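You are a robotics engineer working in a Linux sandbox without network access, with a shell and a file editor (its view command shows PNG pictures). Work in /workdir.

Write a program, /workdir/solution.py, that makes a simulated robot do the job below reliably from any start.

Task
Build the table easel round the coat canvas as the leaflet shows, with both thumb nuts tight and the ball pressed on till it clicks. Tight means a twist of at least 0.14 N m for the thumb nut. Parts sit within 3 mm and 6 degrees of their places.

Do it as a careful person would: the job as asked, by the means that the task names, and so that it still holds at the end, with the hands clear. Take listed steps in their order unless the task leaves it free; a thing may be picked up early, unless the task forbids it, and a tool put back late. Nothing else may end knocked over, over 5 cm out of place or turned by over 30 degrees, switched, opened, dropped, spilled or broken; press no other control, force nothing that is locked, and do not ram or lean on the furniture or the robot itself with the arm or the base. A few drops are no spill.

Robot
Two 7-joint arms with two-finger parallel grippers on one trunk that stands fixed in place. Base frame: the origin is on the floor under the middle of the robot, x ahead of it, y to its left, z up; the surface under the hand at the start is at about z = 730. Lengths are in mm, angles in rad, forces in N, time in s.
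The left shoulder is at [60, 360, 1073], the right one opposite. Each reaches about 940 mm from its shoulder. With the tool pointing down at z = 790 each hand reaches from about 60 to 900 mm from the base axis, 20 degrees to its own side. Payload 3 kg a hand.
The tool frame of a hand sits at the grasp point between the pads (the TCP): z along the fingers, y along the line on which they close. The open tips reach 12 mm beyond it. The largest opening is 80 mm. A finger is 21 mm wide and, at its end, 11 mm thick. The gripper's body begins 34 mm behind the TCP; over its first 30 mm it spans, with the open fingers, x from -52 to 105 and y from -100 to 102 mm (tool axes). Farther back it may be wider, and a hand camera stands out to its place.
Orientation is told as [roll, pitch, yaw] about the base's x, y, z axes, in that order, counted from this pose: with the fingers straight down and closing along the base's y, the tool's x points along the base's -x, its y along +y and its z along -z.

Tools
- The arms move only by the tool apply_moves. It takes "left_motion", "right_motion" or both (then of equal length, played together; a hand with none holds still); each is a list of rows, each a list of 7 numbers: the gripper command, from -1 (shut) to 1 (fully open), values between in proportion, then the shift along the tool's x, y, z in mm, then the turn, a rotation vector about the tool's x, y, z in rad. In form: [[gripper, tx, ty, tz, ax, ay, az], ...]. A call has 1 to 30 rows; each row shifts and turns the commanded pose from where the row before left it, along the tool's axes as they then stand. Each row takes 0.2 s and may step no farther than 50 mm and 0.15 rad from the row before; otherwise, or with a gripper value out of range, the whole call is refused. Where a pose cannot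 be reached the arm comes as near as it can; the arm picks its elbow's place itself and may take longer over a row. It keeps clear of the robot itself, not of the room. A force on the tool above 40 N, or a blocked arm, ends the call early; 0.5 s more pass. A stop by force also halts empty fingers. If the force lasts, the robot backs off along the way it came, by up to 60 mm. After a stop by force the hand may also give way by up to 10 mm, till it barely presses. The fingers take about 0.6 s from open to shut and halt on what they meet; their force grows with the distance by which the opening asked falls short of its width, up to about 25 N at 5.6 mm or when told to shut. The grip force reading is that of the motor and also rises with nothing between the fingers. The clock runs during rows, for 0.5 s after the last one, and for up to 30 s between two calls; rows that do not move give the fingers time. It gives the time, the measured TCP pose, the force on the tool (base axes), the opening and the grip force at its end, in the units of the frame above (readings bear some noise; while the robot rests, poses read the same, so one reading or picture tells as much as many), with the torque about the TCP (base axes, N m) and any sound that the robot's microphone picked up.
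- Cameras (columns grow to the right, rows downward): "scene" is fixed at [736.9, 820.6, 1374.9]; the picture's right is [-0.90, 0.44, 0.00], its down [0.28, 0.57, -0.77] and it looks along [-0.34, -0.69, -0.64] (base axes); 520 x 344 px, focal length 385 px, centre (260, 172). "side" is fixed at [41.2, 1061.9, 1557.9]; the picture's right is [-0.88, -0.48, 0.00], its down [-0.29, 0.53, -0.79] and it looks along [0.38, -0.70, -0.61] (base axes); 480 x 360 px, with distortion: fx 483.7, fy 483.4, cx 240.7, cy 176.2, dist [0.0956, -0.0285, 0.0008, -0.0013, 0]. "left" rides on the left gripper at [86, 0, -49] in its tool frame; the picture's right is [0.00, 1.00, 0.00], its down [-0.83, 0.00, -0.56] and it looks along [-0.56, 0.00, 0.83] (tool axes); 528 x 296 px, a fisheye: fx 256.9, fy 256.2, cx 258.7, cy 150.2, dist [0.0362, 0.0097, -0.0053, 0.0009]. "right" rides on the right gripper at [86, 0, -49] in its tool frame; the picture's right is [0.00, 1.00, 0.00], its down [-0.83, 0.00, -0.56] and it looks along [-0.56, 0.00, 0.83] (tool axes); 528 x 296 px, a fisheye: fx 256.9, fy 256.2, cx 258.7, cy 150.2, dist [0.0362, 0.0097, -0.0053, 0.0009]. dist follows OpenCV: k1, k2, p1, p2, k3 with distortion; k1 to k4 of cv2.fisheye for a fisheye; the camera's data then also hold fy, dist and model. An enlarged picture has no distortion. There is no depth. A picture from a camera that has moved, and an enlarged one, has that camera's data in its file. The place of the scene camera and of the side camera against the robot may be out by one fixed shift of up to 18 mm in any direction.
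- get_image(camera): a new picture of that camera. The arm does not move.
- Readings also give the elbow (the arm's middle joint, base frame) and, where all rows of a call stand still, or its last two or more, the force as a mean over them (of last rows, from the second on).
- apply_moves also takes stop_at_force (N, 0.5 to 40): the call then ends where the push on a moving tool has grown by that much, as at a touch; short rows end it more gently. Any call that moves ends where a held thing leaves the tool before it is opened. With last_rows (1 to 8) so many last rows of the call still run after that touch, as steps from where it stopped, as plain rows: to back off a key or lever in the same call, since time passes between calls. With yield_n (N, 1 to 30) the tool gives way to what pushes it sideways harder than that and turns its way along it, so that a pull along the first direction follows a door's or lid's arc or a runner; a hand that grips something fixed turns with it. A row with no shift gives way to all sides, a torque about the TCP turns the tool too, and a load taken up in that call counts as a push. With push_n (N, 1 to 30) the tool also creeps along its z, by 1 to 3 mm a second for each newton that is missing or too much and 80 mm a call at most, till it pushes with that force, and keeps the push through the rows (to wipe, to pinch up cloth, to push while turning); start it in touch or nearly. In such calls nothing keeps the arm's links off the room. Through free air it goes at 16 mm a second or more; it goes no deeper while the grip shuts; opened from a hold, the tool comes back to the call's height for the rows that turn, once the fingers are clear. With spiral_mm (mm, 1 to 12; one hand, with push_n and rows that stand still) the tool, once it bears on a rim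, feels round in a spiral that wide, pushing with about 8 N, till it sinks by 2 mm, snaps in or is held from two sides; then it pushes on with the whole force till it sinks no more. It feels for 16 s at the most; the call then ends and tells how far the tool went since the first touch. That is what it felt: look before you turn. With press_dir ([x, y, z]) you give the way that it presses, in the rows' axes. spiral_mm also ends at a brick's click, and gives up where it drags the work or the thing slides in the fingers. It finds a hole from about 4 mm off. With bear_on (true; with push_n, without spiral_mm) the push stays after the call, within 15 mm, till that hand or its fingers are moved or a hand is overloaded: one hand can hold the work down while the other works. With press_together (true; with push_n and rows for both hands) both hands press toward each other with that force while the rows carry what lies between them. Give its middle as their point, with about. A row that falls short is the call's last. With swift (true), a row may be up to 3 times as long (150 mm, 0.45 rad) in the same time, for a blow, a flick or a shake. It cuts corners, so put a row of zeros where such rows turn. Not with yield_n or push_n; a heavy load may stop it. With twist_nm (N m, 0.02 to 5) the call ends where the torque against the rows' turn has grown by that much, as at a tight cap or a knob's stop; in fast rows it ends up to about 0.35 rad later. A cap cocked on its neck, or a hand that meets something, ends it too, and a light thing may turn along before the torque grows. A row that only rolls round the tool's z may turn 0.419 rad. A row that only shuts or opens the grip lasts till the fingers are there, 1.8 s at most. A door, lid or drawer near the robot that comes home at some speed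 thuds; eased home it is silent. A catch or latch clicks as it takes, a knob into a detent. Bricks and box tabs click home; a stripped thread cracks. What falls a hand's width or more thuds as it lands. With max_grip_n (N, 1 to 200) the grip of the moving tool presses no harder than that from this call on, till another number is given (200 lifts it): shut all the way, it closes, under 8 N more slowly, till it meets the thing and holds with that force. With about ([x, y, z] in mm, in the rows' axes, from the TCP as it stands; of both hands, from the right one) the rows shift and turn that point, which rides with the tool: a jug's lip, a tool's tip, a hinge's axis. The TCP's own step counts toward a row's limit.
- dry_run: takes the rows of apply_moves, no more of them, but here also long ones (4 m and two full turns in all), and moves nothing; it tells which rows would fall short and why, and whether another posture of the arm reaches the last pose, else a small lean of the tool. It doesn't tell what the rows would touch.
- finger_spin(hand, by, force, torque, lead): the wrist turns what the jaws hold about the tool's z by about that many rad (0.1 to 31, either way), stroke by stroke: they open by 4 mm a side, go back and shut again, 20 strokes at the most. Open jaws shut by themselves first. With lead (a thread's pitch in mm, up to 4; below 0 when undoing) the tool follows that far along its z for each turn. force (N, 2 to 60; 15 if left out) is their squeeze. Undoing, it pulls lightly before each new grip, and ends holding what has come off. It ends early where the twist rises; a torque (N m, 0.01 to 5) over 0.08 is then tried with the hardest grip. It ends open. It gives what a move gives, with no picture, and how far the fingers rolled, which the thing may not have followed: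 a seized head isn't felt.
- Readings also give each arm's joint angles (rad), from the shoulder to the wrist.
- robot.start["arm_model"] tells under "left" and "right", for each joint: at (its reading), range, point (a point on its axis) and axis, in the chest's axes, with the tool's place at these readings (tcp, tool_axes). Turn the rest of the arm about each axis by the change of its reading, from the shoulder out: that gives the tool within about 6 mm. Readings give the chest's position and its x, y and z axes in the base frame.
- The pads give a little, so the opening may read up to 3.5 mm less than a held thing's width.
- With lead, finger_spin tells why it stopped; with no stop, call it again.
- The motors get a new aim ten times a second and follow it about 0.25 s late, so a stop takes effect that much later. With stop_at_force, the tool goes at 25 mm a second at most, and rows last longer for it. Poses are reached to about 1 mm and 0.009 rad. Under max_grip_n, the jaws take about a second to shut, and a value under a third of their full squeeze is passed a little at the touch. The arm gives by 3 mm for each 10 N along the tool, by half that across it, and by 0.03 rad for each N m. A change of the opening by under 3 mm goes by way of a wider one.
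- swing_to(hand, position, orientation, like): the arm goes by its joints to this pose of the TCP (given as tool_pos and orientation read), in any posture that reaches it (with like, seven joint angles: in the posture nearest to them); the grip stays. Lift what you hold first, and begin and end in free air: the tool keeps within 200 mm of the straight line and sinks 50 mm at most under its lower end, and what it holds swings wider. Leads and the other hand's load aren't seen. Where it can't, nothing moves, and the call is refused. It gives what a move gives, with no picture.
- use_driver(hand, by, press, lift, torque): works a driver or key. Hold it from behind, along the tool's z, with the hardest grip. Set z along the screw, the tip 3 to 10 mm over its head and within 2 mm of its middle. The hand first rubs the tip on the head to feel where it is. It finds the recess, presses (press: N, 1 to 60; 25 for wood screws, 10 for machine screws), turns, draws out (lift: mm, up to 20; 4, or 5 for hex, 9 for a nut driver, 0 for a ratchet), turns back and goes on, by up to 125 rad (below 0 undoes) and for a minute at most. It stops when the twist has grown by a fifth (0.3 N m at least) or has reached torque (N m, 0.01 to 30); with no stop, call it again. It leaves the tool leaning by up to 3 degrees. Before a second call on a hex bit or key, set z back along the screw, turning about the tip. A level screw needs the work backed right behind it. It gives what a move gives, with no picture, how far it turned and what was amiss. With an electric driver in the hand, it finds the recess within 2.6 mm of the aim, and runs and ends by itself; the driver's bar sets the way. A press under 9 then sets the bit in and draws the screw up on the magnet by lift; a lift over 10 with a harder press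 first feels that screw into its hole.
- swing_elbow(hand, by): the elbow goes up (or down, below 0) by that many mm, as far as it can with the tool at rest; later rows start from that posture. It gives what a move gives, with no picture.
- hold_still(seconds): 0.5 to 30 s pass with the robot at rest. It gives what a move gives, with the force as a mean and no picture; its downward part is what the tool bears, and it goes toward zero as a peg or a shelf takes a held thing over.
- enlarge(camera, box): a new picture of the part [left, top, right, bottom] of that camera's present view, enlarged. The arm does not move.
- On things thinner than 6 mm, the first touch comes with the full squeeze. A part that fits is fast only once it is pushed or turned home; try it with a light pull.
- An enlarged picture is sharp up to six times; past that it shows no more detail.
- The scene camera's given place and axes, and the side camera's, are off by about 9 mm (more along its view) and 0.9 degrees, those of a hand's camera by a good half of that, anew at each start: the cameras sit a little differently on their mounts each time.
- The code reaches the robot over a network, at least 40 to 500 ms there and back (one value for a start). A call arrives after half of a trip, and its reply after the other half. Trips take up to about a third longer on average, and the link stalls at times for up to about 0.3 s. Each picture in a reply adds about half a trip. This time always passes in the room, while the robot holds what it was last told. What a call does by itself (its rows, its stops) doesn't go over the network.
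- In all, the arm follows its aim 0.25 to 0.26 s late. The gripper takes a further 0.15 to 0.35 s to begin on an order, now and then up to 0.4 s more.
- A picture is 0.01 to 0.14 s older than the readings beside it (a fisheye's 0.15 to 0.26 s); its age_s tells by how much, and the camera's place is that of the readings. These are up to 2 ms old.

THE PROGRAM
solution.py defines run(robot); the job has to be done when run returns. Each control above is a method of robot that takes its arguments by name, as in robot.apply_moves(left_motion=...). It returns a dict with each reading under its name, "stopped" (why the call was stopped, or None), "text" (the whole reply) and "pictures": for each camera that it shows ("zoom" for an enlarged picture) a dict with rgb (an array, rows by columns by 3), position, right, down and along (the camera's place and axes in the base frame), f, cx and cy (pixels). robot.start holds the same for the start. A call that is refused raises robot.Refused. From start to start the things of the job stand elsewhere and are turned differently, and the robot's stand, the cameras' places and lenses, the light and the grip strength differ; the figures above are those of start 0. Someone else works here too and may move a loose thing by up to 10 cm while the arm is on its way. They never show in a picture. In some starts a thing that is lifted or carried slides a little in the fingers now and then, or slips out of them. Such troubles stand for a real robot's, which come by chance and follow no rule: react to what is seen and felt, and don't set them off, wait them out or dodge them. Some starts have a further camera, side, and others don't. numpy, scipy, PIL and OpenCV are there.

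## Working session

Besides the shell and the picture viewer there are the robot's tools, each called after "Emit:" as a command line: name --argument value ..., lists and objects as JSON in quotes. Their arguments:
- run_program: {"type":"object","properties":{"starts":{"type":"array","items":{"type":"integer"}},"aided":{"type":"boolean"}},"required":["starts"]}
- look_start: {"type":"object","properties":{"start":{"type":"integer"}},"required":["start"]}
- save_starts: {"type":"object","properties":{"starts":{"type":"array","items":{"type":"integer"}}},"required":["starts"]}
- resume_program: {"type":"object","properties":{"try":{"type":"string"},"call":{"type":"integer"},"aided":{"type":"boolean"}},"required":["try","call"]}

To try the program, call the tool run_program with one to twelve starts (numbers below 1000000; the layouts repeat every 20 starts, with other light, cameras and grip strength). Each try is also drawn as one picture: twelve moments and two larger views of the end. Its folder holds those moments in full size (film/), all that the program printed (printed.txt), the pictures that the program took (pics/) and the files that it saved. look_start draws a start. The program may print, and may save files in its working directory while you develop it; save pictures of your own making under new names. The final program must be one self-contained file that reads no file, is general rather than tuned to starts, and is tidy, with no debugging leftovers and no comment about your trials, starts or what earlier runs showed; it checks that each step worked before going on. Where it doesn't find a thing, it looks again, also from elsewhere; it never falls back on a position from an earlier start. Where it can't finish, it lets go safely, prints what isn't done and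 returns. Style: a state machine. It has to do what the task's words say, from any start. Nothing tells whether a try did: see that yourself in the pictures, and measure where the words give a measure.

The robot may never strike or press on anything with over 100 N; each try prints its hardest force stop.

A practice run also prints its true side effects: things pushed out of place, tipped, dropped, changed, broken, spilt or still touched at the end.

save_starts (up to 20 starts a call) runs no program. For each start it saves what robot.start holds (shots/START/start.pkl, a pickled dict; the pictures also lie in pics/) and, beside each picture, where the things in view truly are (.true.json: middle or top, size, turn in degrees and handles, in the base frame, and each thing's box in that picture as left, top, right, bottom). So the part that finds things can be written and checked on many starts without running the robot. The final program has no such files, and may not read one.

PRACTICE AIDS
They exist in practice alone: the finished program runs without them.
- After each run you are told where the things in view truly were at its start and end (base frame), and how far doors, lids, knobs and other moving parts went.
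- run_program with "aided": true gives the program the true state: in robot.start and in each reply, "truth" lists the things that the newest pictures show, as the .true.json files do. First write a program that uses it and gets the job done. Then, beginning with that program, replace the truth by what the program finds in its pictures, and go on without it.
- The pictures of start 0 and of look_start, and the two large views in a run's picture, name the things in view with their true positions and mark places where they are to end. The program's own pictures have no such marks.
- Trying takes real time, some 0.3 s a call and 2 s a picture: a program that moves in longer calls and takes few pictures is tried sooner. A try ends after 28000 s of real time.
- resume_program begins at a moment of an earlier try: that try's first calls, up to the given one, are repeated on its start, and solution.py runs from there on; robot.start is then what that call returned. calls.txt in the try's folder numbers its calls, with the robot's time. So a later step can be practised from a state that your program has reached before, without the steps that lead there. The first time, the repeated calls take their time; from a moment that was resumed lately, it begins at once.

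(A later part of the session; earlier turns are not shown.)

```bash
cd /workdir && cat src/k_builder.py
```

```text
# ---------------------------------------------------------------------------
# The state machine
# ---------------------------------------------------------------------------

State = enum.Enum('State', 'SURVEY FORESEE NEXT_STEP FIND PICK CARRY HAND_OVER PUT_DOWN ALIGN INSERT CONFIRM '
                           'SCREW VERIFY PUSH RECOVER FINISH GIVE_UP DONE')
AT_EASEL = (State.INSERT, State.CONFIRM, State.SCREW, State.PUSH)
PATIENCE = 12              # how often one step may come back to the same state


class Builder:
    """Builds the easel step by step. Each state is a method that gives the next state."""

    def __init__(self, robot):
        self.rig, self.world = Rig(robot), World()
        self.scout, self.easel = Scout(self.rig, self.world), None
        self.state, self.failed = State.SURVEY, None
        self.visits = Counter()            # of each state, in the present step
        self.step = self.part = self.arm = None
        self.views = None                  # of the part where it lies
        self.option = None                 # the planned use of a grip
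        self.errands = []                  # parts that are only to be set aside, the last one first
        self.set_aside = []                # in the present step
        self.way_back = None               # the part's pose and the fingers' opening where it was taken
        self.fastened = False              # the nut has been felt to be tight, or the ball heard to click
        self.reviews = 0

    def run(self):
        while self.state is not State.DONE:
            checkpoint(self)  # dev
            self.visits[self.state] += 1
            try:
                self.state = getattr(self, self.state.name.lower())()
            except Trouble as trouble:
                print(f'{self.state.name}: {trouble}')
                note('TROUBLE', trouble)  # dev
                if self.state is not State.RECOVER:
                    self.failed = self.state
                if self.option and self.state not in (State.FIND, State.VERIFY, State.RECOVER):
                    self.option.arm.snags.append(self.option.tool)
                self.state = State.RECOVER
            if self.visits[self.state] >= PATIENCE:
                self.state = State.GIVE_UP

    # ----- measuring the present step's part against its place -----

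    def place(self, offset=(0, 0, 0)):
        return self.easel.place(self.step, offset)

    def shortfall(self):
        return self.easel.miss(self.step, self.part)[0]

    def watch(self, points, ahead=()):
        """Pictures of some points, from the working hand and from the free one at several places.

        They are chosen to tell best where things are across the part's way in. The free hand ends
        well clear of the poses ahead of the working one.
        """
        watcher, middle = self.rig.other(self.arm), points.mean(0)
        size = 2 * np.linalg.norm(points - middle, axis=1).max() + 60
        axis = self.place()[:3, :3] @ unit(self.step.way[0])
        views = [self.arm.picture(middle, size)]

        def dislike(directions):
            sights = [unit(view.eye - middle) * (1 if i else 0.6) for i, view in enumerate(views)]
            known = 1.05 * np.eye(3) + sum(s @ s * np.eye(3) - np.outer(s, s) for s in sights)
            spread = np.linalg.inv(known - directions[:, :, None] * directions[:, None])
            return (2.5 * np.log(np.trace(spread, axis1=1, axis2=2) - spread @ axis @ axis)
                    + sum(2.0 * (directions @ sight > 0.97) for sight in sights[1:]))

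        for distance, clear_of in ((170, ()), (170, ()), (250, ahead))[:3 if ahead else 2]:
            if go_and_see(self.world, watcher, points, max(distance, size), dislike, [self.part], clear_of,
                          (54, 41, 29, 17)):
                views.append(watcher.picture(middle, size))
            elif clear_of:
                park(self.world, watcher)
        return views

    def glance(self):
        """A picture of the part from each hand as it stands."""
        return [arm.picture(self.part.centre, 2 * self.part.shape.radius + 60) for arm in self.rig.arms]

    def with_box(self, views):
        """The views and a wider one, after they have been used to follow the box."""
        views = [*views, self.rig.other(self.arm).picture(self.easel.box.centre, 280)]
        self.easel.follow_box(views)
        return views

    def play(self):
        """The certainty of the held part's pose: it can slide between the pads and turn about their line."""
        tilt = 0.02 if self.part.kind in ROUND else 0.003
        return certainty((4, 0.2, 4, tilt, 0.02 if self.part.kind == 'ball' else 0.07, tilt), self.part, self.arm.pose)

    def measure_grasp(self, views):
        """See how the part lies in the fingers."""
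        arm, part, others = self.arm, self.part, self.world.screens(self.part)
        slides = [np.eye(4), *[frame(d * axis) for d in (-6, 6) for axis in (X, Z)], turn(0.13 * Y), turn(-0.13 * Y)]
        starts = [arm.pose @ slide @ inv(arm.grasp) for slide in slides[:5 if part.kind == 'ball' else 7]]
        pose, share = best_fit(part.shape, starts, views, others, self.play(), 0.06)
        note('in hand', p6(inv(arm.pose) @ pose @ arm.grasp), share)  # dev
        part.pose, arm.grasp = pose, inv(pose) @ arm.pose
        return share

    def measure_held(self, views):
        """Renew the poses of the held part and of the easel from the same pictures."""
        arm, part = self.arm, self.part
        self.measure_grasp(views)
        self.easel.measure(self.with_box(views), [Tie(part, None, part.pose, self.play())])
        note('joint', p6(inv(arm.pose) @ part.pose @ arm.grasp), 'supports', [p6(inv(self.easel.box.pose @ PLACES[name]) @ self.easel.parts[name].pose) for name in self.step.on])  # dev
        snap(self.state.name, views, [(t.shape, t.pose) for t in (part, *self.easel.parts.values())], self.world.screens())  # dev
        arm.grasp = inv(part.pose) @ arm.pose

    def locate(self, views):
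        """Look for the loose part along its way in; tells whether it is there."""
        part, step, views = self.part, self.step, self.with_box(views)
        others, axis = self.world.screens(part), unit(step.way[0])
        starts = [self.place(short * axis) for short in np.arange(0, max(self.shortfall(), 0) + 6, 5)]
        play = FITS[step.kind].play + np.r_[0.7 + 3 * np.abs(axis), 0, 0, 0]
        last, part.pose = part.pose, starts[0]
        part.pose = best_fit(part.shape, starts, views, others, certainty(play, part, starts[0]))[0]
        self.easel.measure(views, self.easel.ties(step, part, slack=3))
        share, count = agreement(part.shape, part.pose, views, others, 0.7)
        note('locate', p6(inv(self.place()) @ part.pose), share, count)  # dev
        snap(self.state.name, views, [(t.shape, t.pose) for t in (part, *self.easel.parts.values())], self.world.screens())  # dev
        if share < 0.55 or count < 30:
            part.pose = last
            return False
        return True

    # ----- states -----

    def survey(self):
        self.world.things, self.world.mat = [], None
        self.scout.survey()
        note('world', p6(self.world.mat.pose), p6(self.scout.box.pose), self.scout.missing(), [p6(a.camera.offset) for a in self.rig.arms])  # dev
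        self.easel = Easel(self.world, self.scout.box)
        return State.FORESEE

    def foresee(self):
        """Parts that the growing easel would shut in are to be set aside first."""
        self.errands = [part for part in self.world.loose() if self.easel.shuts_in(self.rig, part)]
        note('errands', [(t.kind, t.centre) for t in self.errands])  # dev
        return State.NEXT_STEP

    def next_step(self):
        self.visits.clear()
        self.fastened, self.option, self.set_aside = False, None, []
        for arm in self.rig.arms:
            arm.snags = []
        self.step = next((step for step in STEPS if step.name not in self.easel.parts), None)
        return State.FIND if self.step else State.FINISH

    def berth(self, world):
        return None if self.errands else self.easel.berth(world, self.rig, self.step, self.part)

    def plan_from_table(self, world):
        return plan_route(world, self.rig, self.part, plan_takes(world, self.rig, self.part), self.berth(world))

    def find(self):
        """Look at the part, and choose a grip from which it can go on; what is in the way is set aside first."""
        wanted = self.errands[-1] if self.errands else Thing(self.step.kind, self.place())
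        part, self.views = self.scout.find(wanted.kind, wanted.centre)
        self.part = part
        route = self.plan_from_table(self.world)
        if route.cost > 7:
            points = [outline_points(part)]
            if not self.errands:
                points += [apply(self.place(offset), part.shape.vertices) for offset in offsets_in(self.step)]
            movable = [thing for thing in self.world.loose() if thing not in (part, *self.errands, *self.set_aside)]
            thing = hindrance(self.world, np.vstack(points), movable, route.cost, self.plan_from_table)
            note('hindrance', route.cost, thing and thing.kind)  # dev
            if thing:
                self.errands.append(thing)
                return State.FIND
        if not route.by:
            if self.errands:
                return self.end_errand()
            raise Trouble(f'the {self.step.name} cannot be gripped where it lies')
        self.option = route.option.before
        note('part', p6(self.part.pose), 'plan', route.by, self.option.arm.side, self.option.cost, route.option.cost, 'grip', p6(self.option.grip.pose), 'z', self.option.tool[:3, 2], self.option.opening)  # dev
        return State.PICK

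    def end_errand(self):
        self.set_aside += [self.part, self.errands.pop()]
        self.visits.clear()
        return State.FIND

    def pick(self):
        """Take a last look at the part from above it, and take it up."""
        take, part = self.option, self.part
        arm = self.arm = self.scout.take_turn(take.arm)
        arm.set_opening(take.opening)
        travel(self.world, arm, take.tool @ frame(-STROKE * Z), take.posture)
        view, others = arm.picture(part.centre, 2 * part.shape.radius + 30), self.world.screens(part)
        pose = fit(part.shape, part.pose, [*self.views, view], (2, 1.5, 1, 0.7), (2, 2, 1, 0.003, 0.003, 0.03), others)
        share, count = agreement(part.shape, pose, [view], others, 1.0)
        note('last look', p6(inv(part.pose) @ pose), share, count)  # dev
        snap('pick', [*self.views, view], [(part.shape, pose)], others)  # dev
        if count > 15 and share < 0.45:
            raise Trouble(f'the {part.kind} is no longer where it was')
        self.way_back = pose, take.opening
        grasp(arm, part, pose @ inv(part.pose) @ take.tool, take.grip)
        arm.move(shifted(arm.aim, 15 * Z), shifted(arm.aim, 60 * Z))
        return State.CARRY

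    def holds(self):
        return [Option(0, self.arm, Grip(self.arm.grasp, self.arm.width, 0))]

    def back_again(self):
        """The option of putting the held part back where it was taken."""
        pose, opening = self.way_back
        return self.holds()[0]._replace(tool=pose @ self.arm.grasp, opening=max(opening, self.arm.width + 7))

    def carry(self):
        """Take the part to where it waits at the easel, or else see to a change of the grip."""
        arm, berth = self.arm, self.berth(self.world)
        route = plan_route(self.world, self.rig, self.part, self.holds(), berth)
        if not route.by:
            self.option = self.back_again()
            return State.PUT_DOWN
        self.option = route.option
        note('route', route.by, route.option.cost, 'z', route.option.tool[:3, 2], 'x', route.option.tool[:3, 0], route.option.opening, route.option.stop)  # dev
        if route.by != 'direct':
            return State.HAND_OVER if route.by == 'hand_over' else State.PUT_DOWN
        arm.grasp = inv(berth.way[0]) @ self.option.tool
        goal = berth.way[-1] @ arm.grasp
        if gap(arm.pose, goal)[0] > 20 or not try_travel(self.world, arm, goal, arm.q):
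            travel(self.world, self.scout.take_turn(arm), goal, self.option.posture)
        return State.ALIGN

    def hand_over(self):
        giver, taker, part, passing = self.arm, self.option.arm, self.part, self.option
        self.scout.take_turn(giver)
        if not any(try_travel(self.world, giver, pose) for pose in meetings(self.world, giver, passing)):
            raise Trouble('the hands find no place to meet')
        taker.set_opening(passing.opening)
        planned = giver.grasp
        self.measure_grasp(self.watch(outline_points(part)))
        if (np.array(gap(inv(planned), inv(giver.grasp))) > (2.5, 0.08)).any():
            return State.CARRY
        moved = (giver.pose @ inv(giver.grasp) - giver.pose @ inv(planned))[:3, 3]
        tool = giver.pose @ passing.tool
        tool = tool @ frame((moved @ tool[:3, 1]) * Y)
        travel(self.world, taker, tool @ frame(-STROKE * Z))
        hold = inv(giver.pose @ inv(planned)) @ giver.pose @ passing.tool
        grasp(taker, part, tool, passing.grip._replace(pose=hold))
        self.arm = taker
        release(self.world, giver, giver.width + PASSING_SPARE)
        park(self.world, giver)
        return State.CARRY

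    def put_down(self):
        arm, put = self.scout.take_turn(self.arm), self.option
        travel(self.world, arm, shifted(put.tool, 60 * Z), put.posture)
        if not (arm.feel(shifted(put.tool, 8 * Z), 3) or arm.feel(shifted(put.tool, -8 * Z), 3, pace=1.2)):
            raise Trouble('the table was not felt')
        note('put', p6(inv(put.tool) @ arm.pose))  # dev
        release(self.world, arm, put.opening)
        return self.end_errand() if self.errands else State.FIND

    def align(self):
        """Measure how the part lies in the fingers and against its place."""
        arm, part, step = self.arm, self.part, self.step
        ahead = [self.place(offset) @ arm.grasp for offset in offsets_in(step)[::2]]
        ahead += [arm.pose, ahead[0] @ frame(-STROKE * Z)]
        entry = apply(self.place(step.way[-1]), part.shape.vertices[::1 + len(part.shape.vertices) // 40])
        planned = arm.grasp
        self.measure_held(self.watch(np.vstack([outline_points(part), entry]), ahead))
        return State.CARRY if (np.array(gap(planned, arm.grasp)) > (4, 0.08)).any() else State.INSERT

    def insert(self):
        """Bring the part to the mouth of its hole, find the way in with a light touch, and push it home."""
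        step = self.step
        insertion = Insertion(self.arm, self.easel, step, self.visits[State.INSERT])
        self.rig.heard = ''
        insertion.enter()
        if step.kind in ('nut', 'ball'):
            insertion.press()
        else:
            insertion.drive(FITS[step.kind].let_go[self.option.stop] or -4.0)
        self.fastened = 'click' in self.rig.heard
        note('heard', [line for line in self.rig.heard.split('\n') if not line.startswith(('left', 'right', 'chest', 'clock', 'stopped in'))])  # dev
        return State.CONFIRM

    def confirm(self):
        """Let go only when the pictures show that the part has gone in."""
        step = self.step
        self.measure_held(self.glance())
        depth, aside = self.easel.miss(step, self.part, TIPS.get(step.kind, np.zeros(3)))
        note('confirm', p6(inv(self.place()) @ self.part.pose))  # dev
        if depth > max(np.linalg.norm(step.way[0]) - 2.5, 3) or depth < -6 or np.linalg.norm(aside) > 3.5:
            raise Trouble(f'the {step.name} did not go in')
        release(self.world, self.arm, self.option.opening)
        return State.SCREW if step.kind == 'nut' else State.VERIFY

    def screw(self):
        """Turn the nut down its stud till it is tight. One that has bound on the way is first turned back."""
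        stroke, self.option = plan_stroke(self.world, self.rig, self.part, self.place())
        note('stroke plan', self.option.arm.side, self.option.cost, len(stroke), stroke[0][:3, 2], stroke[-1][:3, 2], self.option.posture)  # dev
        arm = self.arm = self.scout.take_turn(self.option.arm)
        arm.set_opening(self.option.opening)
        travel(self.world, arm, stroke[0] @ frame(-STROKE * Z), self.option.posture)
        come_up(arm, stroke[0])
        if self.fastened:
            unscrew(arm, stroke, 1.5)
        self.fastened = screw_down(arm, stroke, max(self.shortfall(), 0) + 1.5 * self.fastened)
        back_out(self.world, arm)
        arm.set_opening(60, max_grip_n=FULL_GRIP)
        return State.VERIFY

    def verify(self):
        """See that the part is there, and how far in."""
        part, kind = self.part, self.step.kind
        points = np.vstack([outline_points(part), apply(self.place() @ inv(part.pose), outline_points(part))])
        watching = gap(self.rig.other(self.arm).pose, rest_pose(self.rig.other(self.arm)))[0] > 10
        if not (watching and self.locate(self.glance())) and not self.locate(self.watch(points)):
            raise Trouble(f'the {self.step.name} is not in its place')
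        again = State.SCREW if kind == 'nut' else State.PUSH
        if self.shortfall() > (1.5 if self.visits[again] < 2 else 2.5):
            return again
        if kind in ('nut', 'ball') and not self.fastened and self.visits[again] < 3:
            return again
        part.built_in, self.easel.parts[self.step.name] = True, part
        return State.NEXT_STEP

    def push(self):
        """Press the part home with the fingertips."""
        axis, out = unit(self.step.way[0]), self.shortfall() + 12
        way = [self.place(short * axis) for short in np.linspace(0, out, int(out / 18) + 2)]
        options = Berth(self.world, self.rig, self.part, way, (0,)).extend(
            fresh_options(self.rig.arms, pokes(self.step.kind)))
        if not options:
            raise Trouble(f'the fingers cannot get at the {self.step.name}')
        option = self.option = options[0]
        arm, hold = self.scout.take_turn(option.arm), inv(way[0]) @ option.tool
        self.arm, start = arm, way[-1] @ hold
        note('reach', arm.side, option.cost, p6(hold), option.tool[:3, 2])  # dev
        arm.set_opening(0)
        travel(self.world, arm, start @ frame(-30 * Z), option.posture)
        arm.move(start)
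        force = FITS[self.step.kind].push * min(1 + 0.3 * (self.visits[State.PUSH] - 1), 2)
        end = self.place((-14 if self.step.kind == 'ball' else -3) * axis) @ hold
        self.rig.heard = ''
        stopped = arm.feel(end, min(force, 37), pace=1.0)
        self.fastened |= 'click' in self.rig.heard
        note('pushed', stopped, p6(inv(self.place()) @ arm.pose @ inv(hold)), arm.force, self.fastened)  # dev
        arm.move(start)
        back_out(self.world, arm)
        arm.set_opening(60)
        return State.VERIFY

    def recover(self):
        """Get the hands clear, and take the step up again from where it stands."""
        world, part = self.world, self.part
        for arm in self.rig.arms:
            if not arm.held:
                get_clear(world, arm)
        if self.failed in (State.SURVEY, State.FINISH):
            return self.failed
        holder = next((arm for arm in self.rig.arms if arm.held), None)
        if holder:
            self.arm = holder
            if self.failed in AT_EASEL:
                offsets = offsets_in(self.step)
                near = np.argmin([gap(self.place(offset), part.pose)[0] for offset in offsets])
                holder.move(*[self.place(offset) @ holder.grasp for offset in offsets[near + 1:] or offsets[-1:]],
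                            pace=3)
            elif world.lift(part.shape, part.pose) < 30:
                holder.move(shifted(holder.aim, 50 * Z))
        if self.easel.lost:
            self.easel.move_to(self.scout.find_box())
        if holder:
            return State.CARRY
        if self.failed in AT_EASEL:
            return State.VERIFY
        if part in world.loose() and world.lift(part.shape, part.pose) > 14:
            self.scout.look_for(part)
        return State.FIND

    def finish(self):
        """Take the hands away."""
        for arm in self.rig.arms:
            park(self.world, arm)
        print('The easel is built.')
        return State.DONE

    def give_up(self):
        """Put down what is held, take the hands away, and tell what is not done."""
        for arm in self.rig.arms:
            with contextlib.suppress(Trouble):
                if arm.held:
                    self.arm, self.option = arm, self.back_again()
                    self.put_down()
                get_clear(self.world, arm)
                park(self.world, arm)
        done = self.easel.parts if self.easel else ()
        print('Not done:', ', '.join(step.name for step in STEPS if step.name not in done))
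        return State.DONE


def run(robot):
    cv2.setNumThreads(1)
    Builder(robot).run()
```

```bash
cd /workdir && cat src/d_arms.py
```

```text
# ---------------------------------------------------------------------------
# The arms: their reach, their outline, and their commands
# ---------------------------------------------------------------------------

SIDES = ('left', 'right')
TOOL_DOWN = np.diag([-1.0, 1.0, -1.0])
MOUNT = frame((86.2, 0, -48.6), tool_frame((0, 0, 0), (-0.5636, 0, 0.8260), (-0.8260, 0, -0.5636))[:3, :3])
LENS = (257.0, np.array([258.7, 150.2]), np.array([528, 296]))    # focal length, centre, size
FINGER_TIP, FINGER_HALF = 12.0, 10.5


class Trouble(Exception):
    """A step did not work out."""


class Refusal(Trouble):
    """The robot would not carry out a command."""


@functools.lru_cache(maxsize=None)
def hand_boxes(opening):
    """The hand as boxes in tool axes: middles and half sizes. The first eight are the fingers."""
    spans = [((-FINGER_HALF, FINGER_HALF), sorted((side * (opening / 2 + inner), side * (opening / 2 + outer))), z)
             for side in (-1, 1)
             for inner, outer, z in ((0, 11, (0, FINGER_TIP)), (0, 14, (-9, 0)), (3, 19, (-20, -9)),
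                                     (5, 25, (-36, -20)))]
    spans += [((-32, 30.5), (-101, 102), (-112, -34)), ((-44, 44), (-92, 92), (-152, -110)),     # body and wrist
              ((-52, -30), (-18, 18), (-83, -45)), ((-39, -30), (-27, 27), (-83, -45))]
    spans += [(x, (-half, half), z) for x, half, z in (                                           # the camera
        ((30, 40), 6, (-100, -70)), ((30, 45), 11, (-112, -81)), ((40, 62), 6, (-93, -76)), ((62, 80), 11, (-88, -68)),
        ((84, 97), 14, (-84, -50)), ((73, 103), 14, (-82, -59)), ((74, 109), 14, (-76, -67)))]
    spans = np.array(spans, float)
    return spans.mean(2), (spans[..., 1] - spans[..., 0]) / 2


def box_corners(middles, halves):
    signs = np.array(list(itertools.product((-1, 1), repeat=3)))
    return middles[:, None] + signs * halves[:, None]


def box_distance(points, middles, halves):
    """Each point's distance from the nearest of the boxes; below 0 inside."""
    points, middles, halves = (np.asarray(a.T, np.float32, 'C') for a in (points, middles, halves))
    out = np.abs(points[:, None] - middles[..., None]) - halves[..., None]
    return (np.sqrt((np.maximum(out, 0) ** 2).sum(0)) + np.minimum(out.max(0), 0)).min(0)


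@functools.lru_cache(maxsize=None)
def hand_shape(opening):
    shape = Shape()
    for corners in box_corners(*hand_boxes(opening)):
        shape.solid(corners)
    return shape.done(spacing=7.0)


@functools.lru_cache(maxsize=None)
def finger_shape(opening):
    """The fingers, a little enlarged, as they screen the hand's own camera."""
    shape = Shape()
    middles, halves = hand_boxes(opening)
    for corners in box_corners(middles[:8], halves[:8] + (0, 1, 0)):
        shape.solid(corners)
    return shape.done(spacing=30.0)


class Chain:
    """One arm's joints, for many postures at a time."""

    def __init__(self, model, chest):
        self.at = np.array(model['at'])
        self.low, self.high = np.array(model['range']).T
        self.middle = (self.low + self.high) / 2
        self.points = apply(chest, model['point'])
        self.axes = unit(model['axis']) @ chest[:3, :3].T
        self.tool = chest @ frame(model['tcp'], np.array(model['tool_axes']).T)
        self.skews = np.array([np.cross(np.eye(3), a) for a in self.axes])

    def forward(self, q):
        """Tool poses, and the points and axes of the joints."""
        q = np.atleast_2d(q) - self.at
        R, t = np.tile(np.eye(3), (len(q), 1, 1)), np.zeros((len(q), 3))
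        points, axes = [], []
        for angle, point, axis, K in zip(q.T, self.points, self.axes, self.skews):
            points.append(R @ point + t)
            axes.append(R @ axis)
            R = R @ (np.eye(3) + np.sin(angle)[:, None, None] * K
                     + (1 - np.cos(angle))[:, None, None] * (K @ K))
            t = points[-1] - R @ point
        T = np.tile(np.eye(4), (len(q), 1, 1))
        T[:, :3, :3], T[:, :3, 3] = R @ self.tool[:3, :3], R @ self.tool[:3, 3] + t
        return T, np.stack(points, 1), np.stack(axes, 1)

    def _guess(self, targets):
        """An elbow-up posture that faces each target, with the hand rolled to suit."""
        q = np.tile([0, 0.1, 0, 1.9, 0, 1.1, -0.8], (len(targets), 1))
        out = targets[:, :3, 3] - 200 * targets[:, :3, 2] - self.points[0]
        q[:, 0] = np.arctan2(out[:, 1], out[:, 0]) * np.sign(self.axes[0, 2])
        T, _, axes = self.forward(q)
        D = T[:, :3, :3].transpose(0, 2, 1) @ targets[:, :3, :3]
        roll = np.arctan2(D[:, 1, 0] - D[:, 0, 1], D[:, 0, 0] + D[:, 1, 1])
        q[:, 6] += roll * np.sign((axes[:, 6] * T[:, :3, 2]).sum(1))
        q[:, 6] -= 2 * np.pi * np.round((q[:, 6] - self.middle[6]) / (2 * np.pi))
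        return q

    def solve(self, targets, start=None):
        """Joint angles for the poses, and how much strain each means (inf: out of reach)."""
        targets = np.reshape(targets, (-1, 4, 4))
        q = self._guess(targets) if start is None else np.array(np.broadcast_to(start, (len(targets), 7)))
        half, size, busy = self.high - self.middle - 0.03, np.ones(len(q)), np.arange(len(q))
        for i in range(40):
            now = np.clip(q[busy], self.middle - half, self.middle + half)
            T, points, axes = self.forward(now)
            error = np.hstack([(targets[busy, :3, 3] - T[:, :3, 3]) / 300, Rotation.from_matrix(
                targets[busy, :3, :3] @ T[:, :3, :3].transpose(0, 2, 1)).as_rotvec()])
            q[busy], size[busy] = now, np.linalg.norm(error, axis=1)
            outward = (now - self.middle) / half
            J = np.concatenate([np.cross(axes, T[:, None, :3, 3] - points) / 300, axes], 2)
            pull = -(0.15 * now * [0, 0, 1, 0, 0.15, 0, 0] + 0.3 * outward ** 15) * (i < 28)
            wanted = error / np.maximum(1, size[busy] / 0.4)[:, None] - np.einsum('nji,nj->ni', J, pull)
            free = J * (1.02 - outward ** 24)[..., None]            # a joint near its end is spared
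            damped = free.transpose(0, 2, 1) @ J + 0.002 * np.eye(6)
            going = (i < 39) & ((i < 16) | (size[busy] > 5e-4))
            q[busy[going]] += (pull + (free @ np.linalg.solve(damped, wanted[..., None]))[..., 0])[going]
            busy = busy[going]
            if not len(busy):
                break
        room = np.minimum(q - self.low, self.high - q)
        strain = ((np.maximum(0, 1 - room / 0.35) ** 2).sum(1) * 3 + 0.25 * q[:, 2] ** 2 + 0.08 * q[:, 4] ** 2
                  + 6 * np.maximum(0, 0.95 - q[:, 3]) ** 2 + 40 * np.maximum(0, 0.75 - q[:, 3]) ** 2
                  + 2 * np.maximum(0, 0.35 - q[:, 5]) ** 2)
        return q, np.where(size < 2e-3, strain, np.inf)

    def pieces(self, q):
        """The arm up to the hand as rods: their ends and radii."""
        T, points, _ = self.forward(q)
        shoulder, bend, elbow, wrist, last = points[0, [1, 2, 3, 4, 6]]
        back = T[0, :3, 2]
        return [(shoulder, bend, 75), (elbow, wrist, 62), (wrist, last - 112 * back, 52),
                (last - 112 * back, last - 45 * back, 47)]

    def links(self, q):
        """Balls that cover those rods: middles and radii."""
        pieces = list(zip(self.pieces(q), (5, 10, 4, 4)))
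        return (np.vstack([np.linspace(a, b, n) for (a, b, _), n in pieces]),
                np.concatenate([np.full(n, r) for (_, _, r), n in pieces]))


class Arm:
    """One arm with its gripper and camera."""

    def __init__(self, rig, side):
        self.rig, self.side = rig, side
        self.outward = Y if side == 'left' else -Y
        self.chain = Chain(rig.start['arm_model'][side],
                           frame(rig.start['chest position'], np.array(rig.start['chest axes']).T))
        self.camera = Camera()
        self.held, self.grasp = None, None    # the part in the fingers, and the tool's pose in its axes
        self.width = 0.0                      # of the part, where it is held
        self.snags = []                       # tool poses that have led to trouble in the present step
        self.read(rig.start)
        self.aim = self.pose                  # the commanded pose
        self.grip = 1.0

    def read(self, reply):
        R = Rotation.from_euler('xyz', reply[self.side + '_orientation']).as_matrix() @ TOOL_DOWN
        self.pose = frame(reply[self.side + '_tool_pos'], R)
        self.q = np.array(reply[self.side + '_joint angles'])
        self.force = np.array(reply[self.side + '_ft_force'])
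        self.opening = reply[self.side + '_opening']
        self.moment = np.array(reply[self.side + '_moment'])  # dev
        if self.held:
            self.held.pose = self.pose @ inv(self.grasp)

    def rows(self, poses, pace):
        rows, last = [], self.aim
        for pose in poses:
            distance, angle = gap(last, pose)
            n, first = int(np.ceil(max(distance / pace, angle / min(0.008 * pace, 0.14), 1e-6))), last
            for i in range(n):
                following = between(first, pose, (i + 1) / n)
                step, last = inv(last) @ following, following
                rows.append([self.grip, *map(float, step[:3, 3]), *map(float, rotvec(step))])
        return rows

    def send(self, rows, **options):
        """Play rows, and keep track of the commanded pose."""
        reply = self.rig.call('apply_moves', **{self.side + '_motion': rows}, **options)
        start, stopped = self.aim, reply['stopped']
        for row in rows:
            self.aim = self.aim @ frame(row[1:4], rot(row[4:]))
        if stopped and "row's line" in stopped:
            line = self.aim[:3, 3] - start[:3, 3]
            self.aim = between(start, self.aim, (self.pose[:3, 3] - start[:3, 3]) @ line / (line @ line + 1e-9))
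        elif stopped:
            self.aim = self.pose
        self.check_hold()
        return reply

    def follow(self, poses, pace, **options):
        """Play poses one after the other; gives why the arm stopped early, or None."""
        rows = self.rows(poses, pace)
        for i in range(0, len(rows), 30):
            stopped = self.send(rows[i:i + 30], **options)['stopped']
            if stopped:
                return stopped
        return None

    def move(self, *poses, pace=8.0):
        """Go along straight lines through free air."""
        stopped = self.follow(poses, pace)
        distance, angle = gap(self.pose, self.aim)
        if stopped or distance > 8 or angle > 0.05:
            self.aim = self.pose
            raise Trouble(f'the {self.side} arm did not get there: {stopped or "it fell short"}')

    def feel(self, pose, force, pace=5.0):
        """Go slowly and straight to a pose; tells whether a push of that force ended it first."""
        return bool(self.follow([pose], pace, stop_at_force=force))

    def trim(self):
        """Take some of the miss of a free move for a lasting one, which the next moves make up for."""
        self.aim = between(self.aim, self.pose, 0.35)

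    def swing(self, pose, posture):
        """Go through free air by the joints, so that the elbow ends where it is meant to."""
        angles = Rotation.from_matrix(pose[:3, :3] @ TOOL_DOWN).as_euler('xyz')
        reply = self.rig.call('swing_to', hand=self.side, position=pose[:3, 3].tolist(),
                              orientation=angles.tolist(), like=posture.tolist())
        self.aim = pose
        if reply['stopped'] or gap(self.pose, pose)[0] > 6:
            self.aim = self.pose
            self.check_hold()
            raise Trouble(f'the {self.side} arm was stopped: {reply["stopped"]}')
        self.check_hold()

    def check_hold(self):
        if self.held and self.opening < max(self.width - 7, 1):
            kind, self.held = self.held.kind, None
            raise Trouble(f'the {kind} slipped out of the fingers')

    def set_opening(self, width, **options):
        self.grip = float(np.clip(width / 40 - 1, -1, 1))
        self.send([[self.grip, 0, 0, 0, 0, 0, 0]], **options)

    def outline(self):
        """The hand and the arm, as they screen the other hand's camera."""
        rods, ball = Shape(), unit([v for v in itertools.product((-1, 0, 1), repeat=3) if any(v)])
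        for a, b, radius in self.chain.pieces(self.q):
            rods.solid(np.vstack([a + radius * ball, b + radius * ball]))
        return [(hand_shape(round(self.opening)), self.pose), (rods.done(300.0), np.eye(4))]

    def picture(self, point, size):
        """An enlarged picture of about size mm round a point."""
        self.rig.come_to_rest()
        focal, centre, frame_size = LENS
        q = apply(inv(self.pose @ MOUNT @ self.camera.offset), point)
        off = max(np.hypot(q[0], q[1]), 1e-6)
        angle = np.arctan2(off, q[2])
        middle = centre + focal * angle * (1 + 0.036 * angle ** 2) * q[:2] / off
        half = float(np.clip(focal * np.arctan(size / 2 / np.linalg.norm(q)), 30, 147))
        middle = np.clip(middle, half, frame_size - half)
        box = [int(v) for v in (*(middle - half), *(middle + half))]
        picture = self.rig.robot.enlarge(camera=self.side, box=box)['pictures']['zoom']
        view = View(picture, self.camera)
        self.pose = view.given @ inv(MOUNT)
        if self.held:
            self.held.pose = self.pose @ inv(self.grasp)
        view.screens = [(finger_shape(round(self.opening)), self.pose), *self.rig.other(self).outline()]
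        return view


class Rig:
    """Both arms, kept up to date with each reply of the robot."""

    def __init__(self, robot):
        self.robot, self.start = robot, robot.start
        self.arms = [Arm(self, side) for side in SIDES]
        self.resting = True
        self.heard = ''                       # all that the robot has told since this was last cleared

    def other(self, arm):
        return self.arms[arm is self.arms[0]]

    def call(self, tool, **arguments):
        try:
            reply = getattr(self.robot, tool)(**arguments)
        except self.robot.Refused as refusal:
            raise Refusal(f'{tool} was refused: {refusal}') from None
        for arm in self.arms:
            arm.read(reply)
        self.resting = tool == 'hold_still'
        self.heard += reply['text']
        return reply

    def come_to_rest(self):
        """Pictures are older than their readings, so the arms must have stood for a moment."""
        if not self.resting:
            self.call('hold_still', seconds=0.6)
```

```bash
cd /workdir && cat src/e_world.py
```

```text
# ---------------------------------------------------------------------------
# What stands where, and how an arm gets about between it
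# ---------------------------------------------------------------------------

TABLE_HEIGHT = 730.0
FAR = 40.0                 # clearances are not told apart beyond this
ALOOF = 80.0               # the further room that an arm is left for fine work
HAND_BALLS = [(0, -60, -75), (0, 60, -75), (70, 0, -70), (0, 0, -25)]


class Thing:
    """Something in the room, with its best known pose."""

    def __init__(self, kind, pose):
        self.kind, self.pose = kind, pose
        self.built_in = kind in ('mat', 'room', 'leaflet', 'box')

    @property
    def shape(self):
        return SHAPES[self.kind]

    @property
    def centre(self):
        return apply(self.pose, self.shape.centre)


class World:
    """The table with all that has been found on it."""

    def __init__(self, things=(), mat=None):
        self.things, self.mat = list(things), mat

    def without(self, *things):
        return World([thing for thing in self.things if thing not in things], self.mat)

    def floor(self, points):
        """The height of the mat or the table under the points."""
        points = np.asarray(points, float)
        if not self.mat:
            return np.full(points.shape[:-1], TABLE_HEIGHT + MAT_THICKNESS)
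        off_mat = (np.abs(apply(inv(self.mat.pose), points)[..., :2]) > MAT_HALF).any(-1)
        return self.mat.pose[2, 3] - MAT_THICKNESS * off_mat

    def lift(self, shape, pose):
        """How high a thing is over the mat or the table."""
        points = apply(pose, shape.cloud)
        return (points[:, 2] - self.floor(points)).min()

    def on_table(self, points):
        local = apply(inv(self.mat.pose), points)[..., :2]
        return ((local > TABLE[0] + 2) & (local < TABLE[1] - 2)).all(-1)

    def add(self, kind, pose):
        self.things.append(Thing(kind, pose))
        return self.things[-1]

    def loose(self):
        return [thing for thing in self.things if not thing.built_in]

    def solids(self, *but):
        return [(thing.shape, thing.pose) for thing in self.things if thing not in but]

    def standing(self):
        return [thing for thing in self.things if thing.kind not in ('mat', 'room')]

    def screens(self, *but):
        """The solids that hide or explain parts of a picture."""
        return [(thing.shape, thing.pose) for thing in self.standing() if thing not in but]


class Space:
    """What one arm has to keep clear of: the things and the other arm.

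    If poses ahead of the other arm are given, it is left a wide berth there: close by, its moves are less true.
    """

    def __init__(self, world, arm, but=(), ahead=(), alone=False, around=None):
        self.world, self.arm = world, arm
        other = arm.rig.other(arm)
        solids = world.solids(arm.held, *but)
        self.balls, self.radii = np.zeros((0, 3)), np.zeros(0)
        if not alone:
            solids += [(hand_shape(round(other.opening)), pose) for pose in (other.pose, *ahead)]
            postures = [other.q, *(other.chain.solve(np.array(ahead), other.q)[0] if ahead else ())]
            balls = [*map(other.chain.links, postures), *[(apply(T, HAND_BALLS), np.full(4, 50.0)) for T in ahead]]
            self.balls, self.radii = map(np.concatenate, zip(*balls))
            self.radii = self.radii + ALOOF * bool(ahead)
        self.cloud = np.vstack([np.zeros((1, 3))] + [apply(T, shape.cloud) for shape, T in solids])
        self.tree = cKDTree(self.cloud, balanced_tree=False)
        if around:
            self.cloud = self.cloud[np.linalg.norm(self.cloud - around[0], axis=1) < around[1]]

    def height(self, poses, opening):
        """How far the hand's lowest point is over the table, for one pose or many."""
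        corners = box_corners(*hand_boxes(round(opening))).reshape(-1, 3)
        corners = corners @ np.swapaxes(poses[..., :3, :3], -1, -2) + poses[..., None, :3, 3]
        return (corners[..., 2] - self.world.floor(corners)).min(-1)

    def hand(self, pose, opening, far=FAR):
        """The hand's distance from all but the table."""
        boxes, back = hand_boxes(round(opening)), inv(pose)
        x, y, z = near = (back[:3, :3] @ self.cloud.T + back[:3, 3:]).astype(np.float32)
        slab = (np.abs(x) < 44 + far) & (np.abs(y) < 102 + far) | (np.abs(x - 29) < 81 + far) & (np.abs(y) < 18 + far)
        fingers = (np.abs(x) < FINGER_HALF + far) & (np.abs(y) < opening / 2 + 25 + far) & (z < FINGER_TIP + far)
        near = near[:, (z > -152 - far) & (slab & (z < far - 35) | fingers)]
        return min(box_distance(near.T, *boxes).min(initial=far),
                   (box_distance(apply(back, self.balls), *boxes) - self.radii).min(initial=far))

    def load(self, shape, pose):
        """A carried part's distance from other things, and its height over the table."""
        points = apply(pose, shape.cloud[::1 + len(shape.cloud) // 250])
        distance = min(self.tree.query(points, distance_upper_bound=FAR)[0].min(), FAR)
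        return distance, (points[:, 2] - self.world.floor(points)).min()

    def links(self, q, arm):
        """An arm's distance from everything."""
        balls, radii = arm.chain.links(q)
        apart = np.linalg.norm(balls[:, None] - self.balls, axis=2) - radii[:, None] - self.radii
        return min((self.tree.query(balls, distance_upper_bound=120)[0] - radii).min(), apart.min(initial=FAR),
                   (balls[:, 2] - radii - self.world.floor(balls)).min())

    def room(self, pose, q):
        """Distance from things and height over the table, of the arm as it is loaded now."""
        arm = self.arm
        room = np.array([min(self.hand(pose, arm.opening), self.links(q, arm)), self.height(pose, arm.opening)])
        if arm.held:
            room = np.minimum(room, self.load(arm.held.shape, pose @ inv(arm.grasp)))
        return room


def joint_path(arm, postures):
    """Tool poses and postures, close together, along straight moves of the joints."""
    chain, steps = arm.chain, [postures[0]]
    for a, b in zip(postures, postures[1:]):
        probe = chain.forward(np.linspace(a, b, 9))[0]
        size = max(max(d / 38, angle / 0.125) for d, angle in map(gap, probe, probe[1:]))
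        steps += list(np.linspace(a, b, int(8 * size) + 2)[1:])
    return chain.forward(np.array(steps))[0], steps


def legs(arm, a, b):
    """Postures from a on to b, between which the tool's way is nearly straight."""
    points = arm.chain.forward(np.linspace(a, b, 9))[0][:, :3, 3]
    bulge = np.linalg.norm(points - np.linspace(points[0], points[-1], 9), axis=1).max()
    if bulge < 110 and points[:, 2].min() > points[[0, -1], 2].min() - 25 and np.abs(b - a).max() < 1.9:
        return [b]
    return legs(arm, a, (a + b) / 2) + legs(arm, (a + b) / 2, b)


def routes(arm, goal):
    """Lists of poses to go by on the way to goal, the plainest first."""
    start, shoulder = arm.pose, arm.chain.points[1]
    yield []

    def raised(pose, height, inward=0.0):
        offset = inward * unit((shoulder - pose[:3, 3]) * (1, 1, 0))
        return shifted(pose, offset + max(height - pose[2, 3], 0) * Z)

    low, high = sorted((start[2, 3], goal[2, 3]))
    heights = sorted({high, high + 50, *(h for h in (900, 980, 1060, 1130, 1200) if h > high + 80)})
    for height in heights:
        yield [raised(start, height), raised(goal, height)]
        for inward in (90, 200):
            yield [raised(start, height, inward), raised(goal, height, inward)]
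    for height, back in itertools.product(heights[1:], (60, 130)):
        out, into = start @ frame(-back * Z), goal @ frame(-back * Z)
        yield [out, raised(out, height, back), raised(into, height, back), into]
    rest = rest_pose(arm)
    for lift in (0, 60, 140):
        yield [shifted(start, lift * Z), rest, shifted(goal, lift * Z)]


def rest_pose(arm):
    return frame((340, 0, TABLE_HEIGHT + 420) + 450 * arm.outward, TOOL_DOWN)


def grow_way(arm, first, last, clear):
    """A clear way between two postures, from two trees of moves that grow toward each other; or None."""
    rng, chain = np.random.default_rng(len(arm.snags)), arm.chain
    ends = chain.forward(np.array([first, last]))[0]
    poses = [shifted(between(*ends, rng.uniform()), rng.normal((-50, 0, 130), 120))
             @ turn(rng.normal(0, (0.25, 0.25, 0.7))) for _ in range(250)]
    samples, strains = chain.solve(np.array(poses))
    trees = [[[first]], [[last]]]                      # each holds the ways from its root

    def reach(tree, target):
        way = min(tree, key=lambda way: np.linalg.norm((way[-1] - target) * (2, 2, 1.5, 1.5, 0.7, 0.7, 0.5)))
        poses, steps = joint_path(arm, [way[-1], target])
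        passed = list(itertools.takewhile(lambda step: clear(*step), zip(poses[1:], steps[1:])))
        if passed:
            tree.append([*way, passed[-1][1]])
        return tree[-1] if passed else way

    for i, sample in enumerate(samples[strains < 3]):
        one = reach(trees[i % 2], sample)
        other = reach(trees[1 - i % 2], one[-1])
        if np.allclose(one[-1], other[-1]):
            return (one + other[-2::-1])[::1 if i % 2 == 0 else -1]
    return None


def plan_travel(world, arm, goal, like=None, hard=False):
    """The postures to go by on a clear way to goal, or None. If hard, a winding way will do."""
    space = Space(world, arm)
    (last,), (strain,) = arm.chain.solve(goal, like)
    if np.isinf(strain):
        return None
    ends = [(pose, space.room(pose, q)) for pose, q in ((arm.pose, arm.q), (goal, last))]

    def clear(pose, q, wanted=(14, 45)):
        for end, room in ends:
            wanted = np.minimum(wanted, room - 2 + 0.2 * max(gap(end, pose)[0] - 20, 0))
        return (space.room(pose, q) >= wanted).all()

    def open_way(postures, wanted=(14, 45)):
        poses, steps = joint_path(arm, postures)
        return all(clear(poses[i], steps[i], wanted) for i in np.argsort(np.arange(len(poses)) % 4, kind='stable'))

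    def plain_ways():
        for route in routes(arm, goal):
            starts = [arm.q if 2 * i < len(route) else last for i in range(len(route))]
            postures, strains = arm.chain.solve(np.array(route), np.array(starts)) if route else ((), [0])
            if max(strains) < strain + 3:
                yield [arm.q, *postures, last]

    way = next((way for wanted in ((30, 65), (14, 45)) for way in plain_ways() if open_way(way, wanted)), None)
    if not way and hard:
        way = grow_way(arm, arm.q, last, clear)
        for i in reversed(range(1, len(way or ()) - 1)):
            if open_way([way[i - 1], way[i + 1]]):
                del way[i]
    return way and [q for a, b in zip(way, way[1:]) for q in legs(arm, a, b)]


def take_leg(arm, pose, posture, halvings=2):
    """Go by the joints to a posture; a leg that the robot refuses is taken in halves."""
    try:
        arm.swing(pose, posture)
    except Refusal:
        if halvings:
            middle = (arm.q + posture) / 2
            take_leg(arm, arm.chain.forward(middle)[0][0], middle, halvings - 1)
            take_leg(arm, pose, posture, halvings - 1)
        elif np.abs(posture - arm.q).max() < 0.5:
            arm.move(*joint_path(arm, [arm.q, posture])[0][1:-1], pose, pace=12)
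        else:
            raise


def travel(world, arm, goal, like=None, way=None):
    """Take the hand to a pose through free air, in a posture near to like if that is given."""
    distance, angle = gap(arm.pose, goal)
    if distance < 2 and angle < 0.015:
        return
    way = way or plan_travel(world, arm, goal, like, hard=True)
    if not way:
        raise Trouble(f'the {arm.side} arm finds no clear way')
    for posture in way[:-1]:
        if np.abs(posture - arm.q).max() > 0.05:
            take_leg(arm, arm.chain.forward(posture)[0][0], posture)
    take_leg(arm, goal, way[-1])


def try_travel(world, arm, goal, like=None):
    """Tells whether there was a plain way to a pose, and the robot took it."""
    way = plan_travel(world, arm, goal, like)
    try:
        if way:
            travel(world, arm, goal, way=way)
    except Refusal:
        return False
    return bool(way)


def park(world, arm):
    travel(world, arm, rest_pose(arm))


@functools.lru_cache(maxsize=None)
def view_stations(elevations):
    """Camera poses at unit distance that look at the origin."""
    stations = []
    for elevation, azimuth, roll in itertools.product(elevations, range(0, 360, 24), (-35, 0, 35)):
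        a, e = azimuth * DEG, elevation * DEG
        along = np.array([np.cos(a) * np.cos(e), np.sin(a) * np.cos(e), -np.sin(e)])
        aside = np.clip((elevation - 56) * 0.4, -5, 12) * DEG
        stations.append(tool_frame(-along, along, Z) @ turn(roll * DEG * Z) @ turn(-aside * X))
    return np.array(stations)


def go_and_see(world, arm, points, distance, dislike, but=(), ahead=(), elevations=(84, 68, 54, 41, 29)):
    """Take the hand's camera to where it sees the points well; tells whether it got there.

    dislike gives a cost for each direction from the points to the camera.
    """
    middle, stations = points.mean(0), view_stations(elevations)
    space, screens = Space(world, arm, ahead=ahead), [*world.solids(*but), *arm.rig.other(arm).outline()]
    good = []
    for stretch in (1.0, 1.4, 1.9, 2.5):
        if len(good) > 3 and 1.2 * (stretch - 1) > sorted(good, key=lambda entry: entry[0])[1][0] - 0.2:
            break
        cameras = stations.copy()
        cameras[:, :3, 3] = middle + distance * stretch * stations[:, :3, 3]
        poses = cameras @ inv(MOUNT @ arm.camera.offset)
        postures, strains = arm.chain.solve(poses)
        costs = strains + dislike(stations[:, :3, 3]) + 1.2 * (stretch - 1) + 0.12 * np.abs(postures - arm.q).max(1)
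        for i in np.argsort(costs):
            if np.isinf(costs[i]) or (len(good) > 5 and costs[i] > sorted(cost for cost, _ in good)[3]):
                break
            if (space.room(poses[i], postures[i]) > (28, 55)).all():
                good.append((costs[i] + 6 * screened(cameras[i, :3, 3], points, screens).mean(), poses[i]))
    return any(try_travel(world, arm, pose) for _, pose in sorted(good, key=lambda entry: entry[0])[:10])
```

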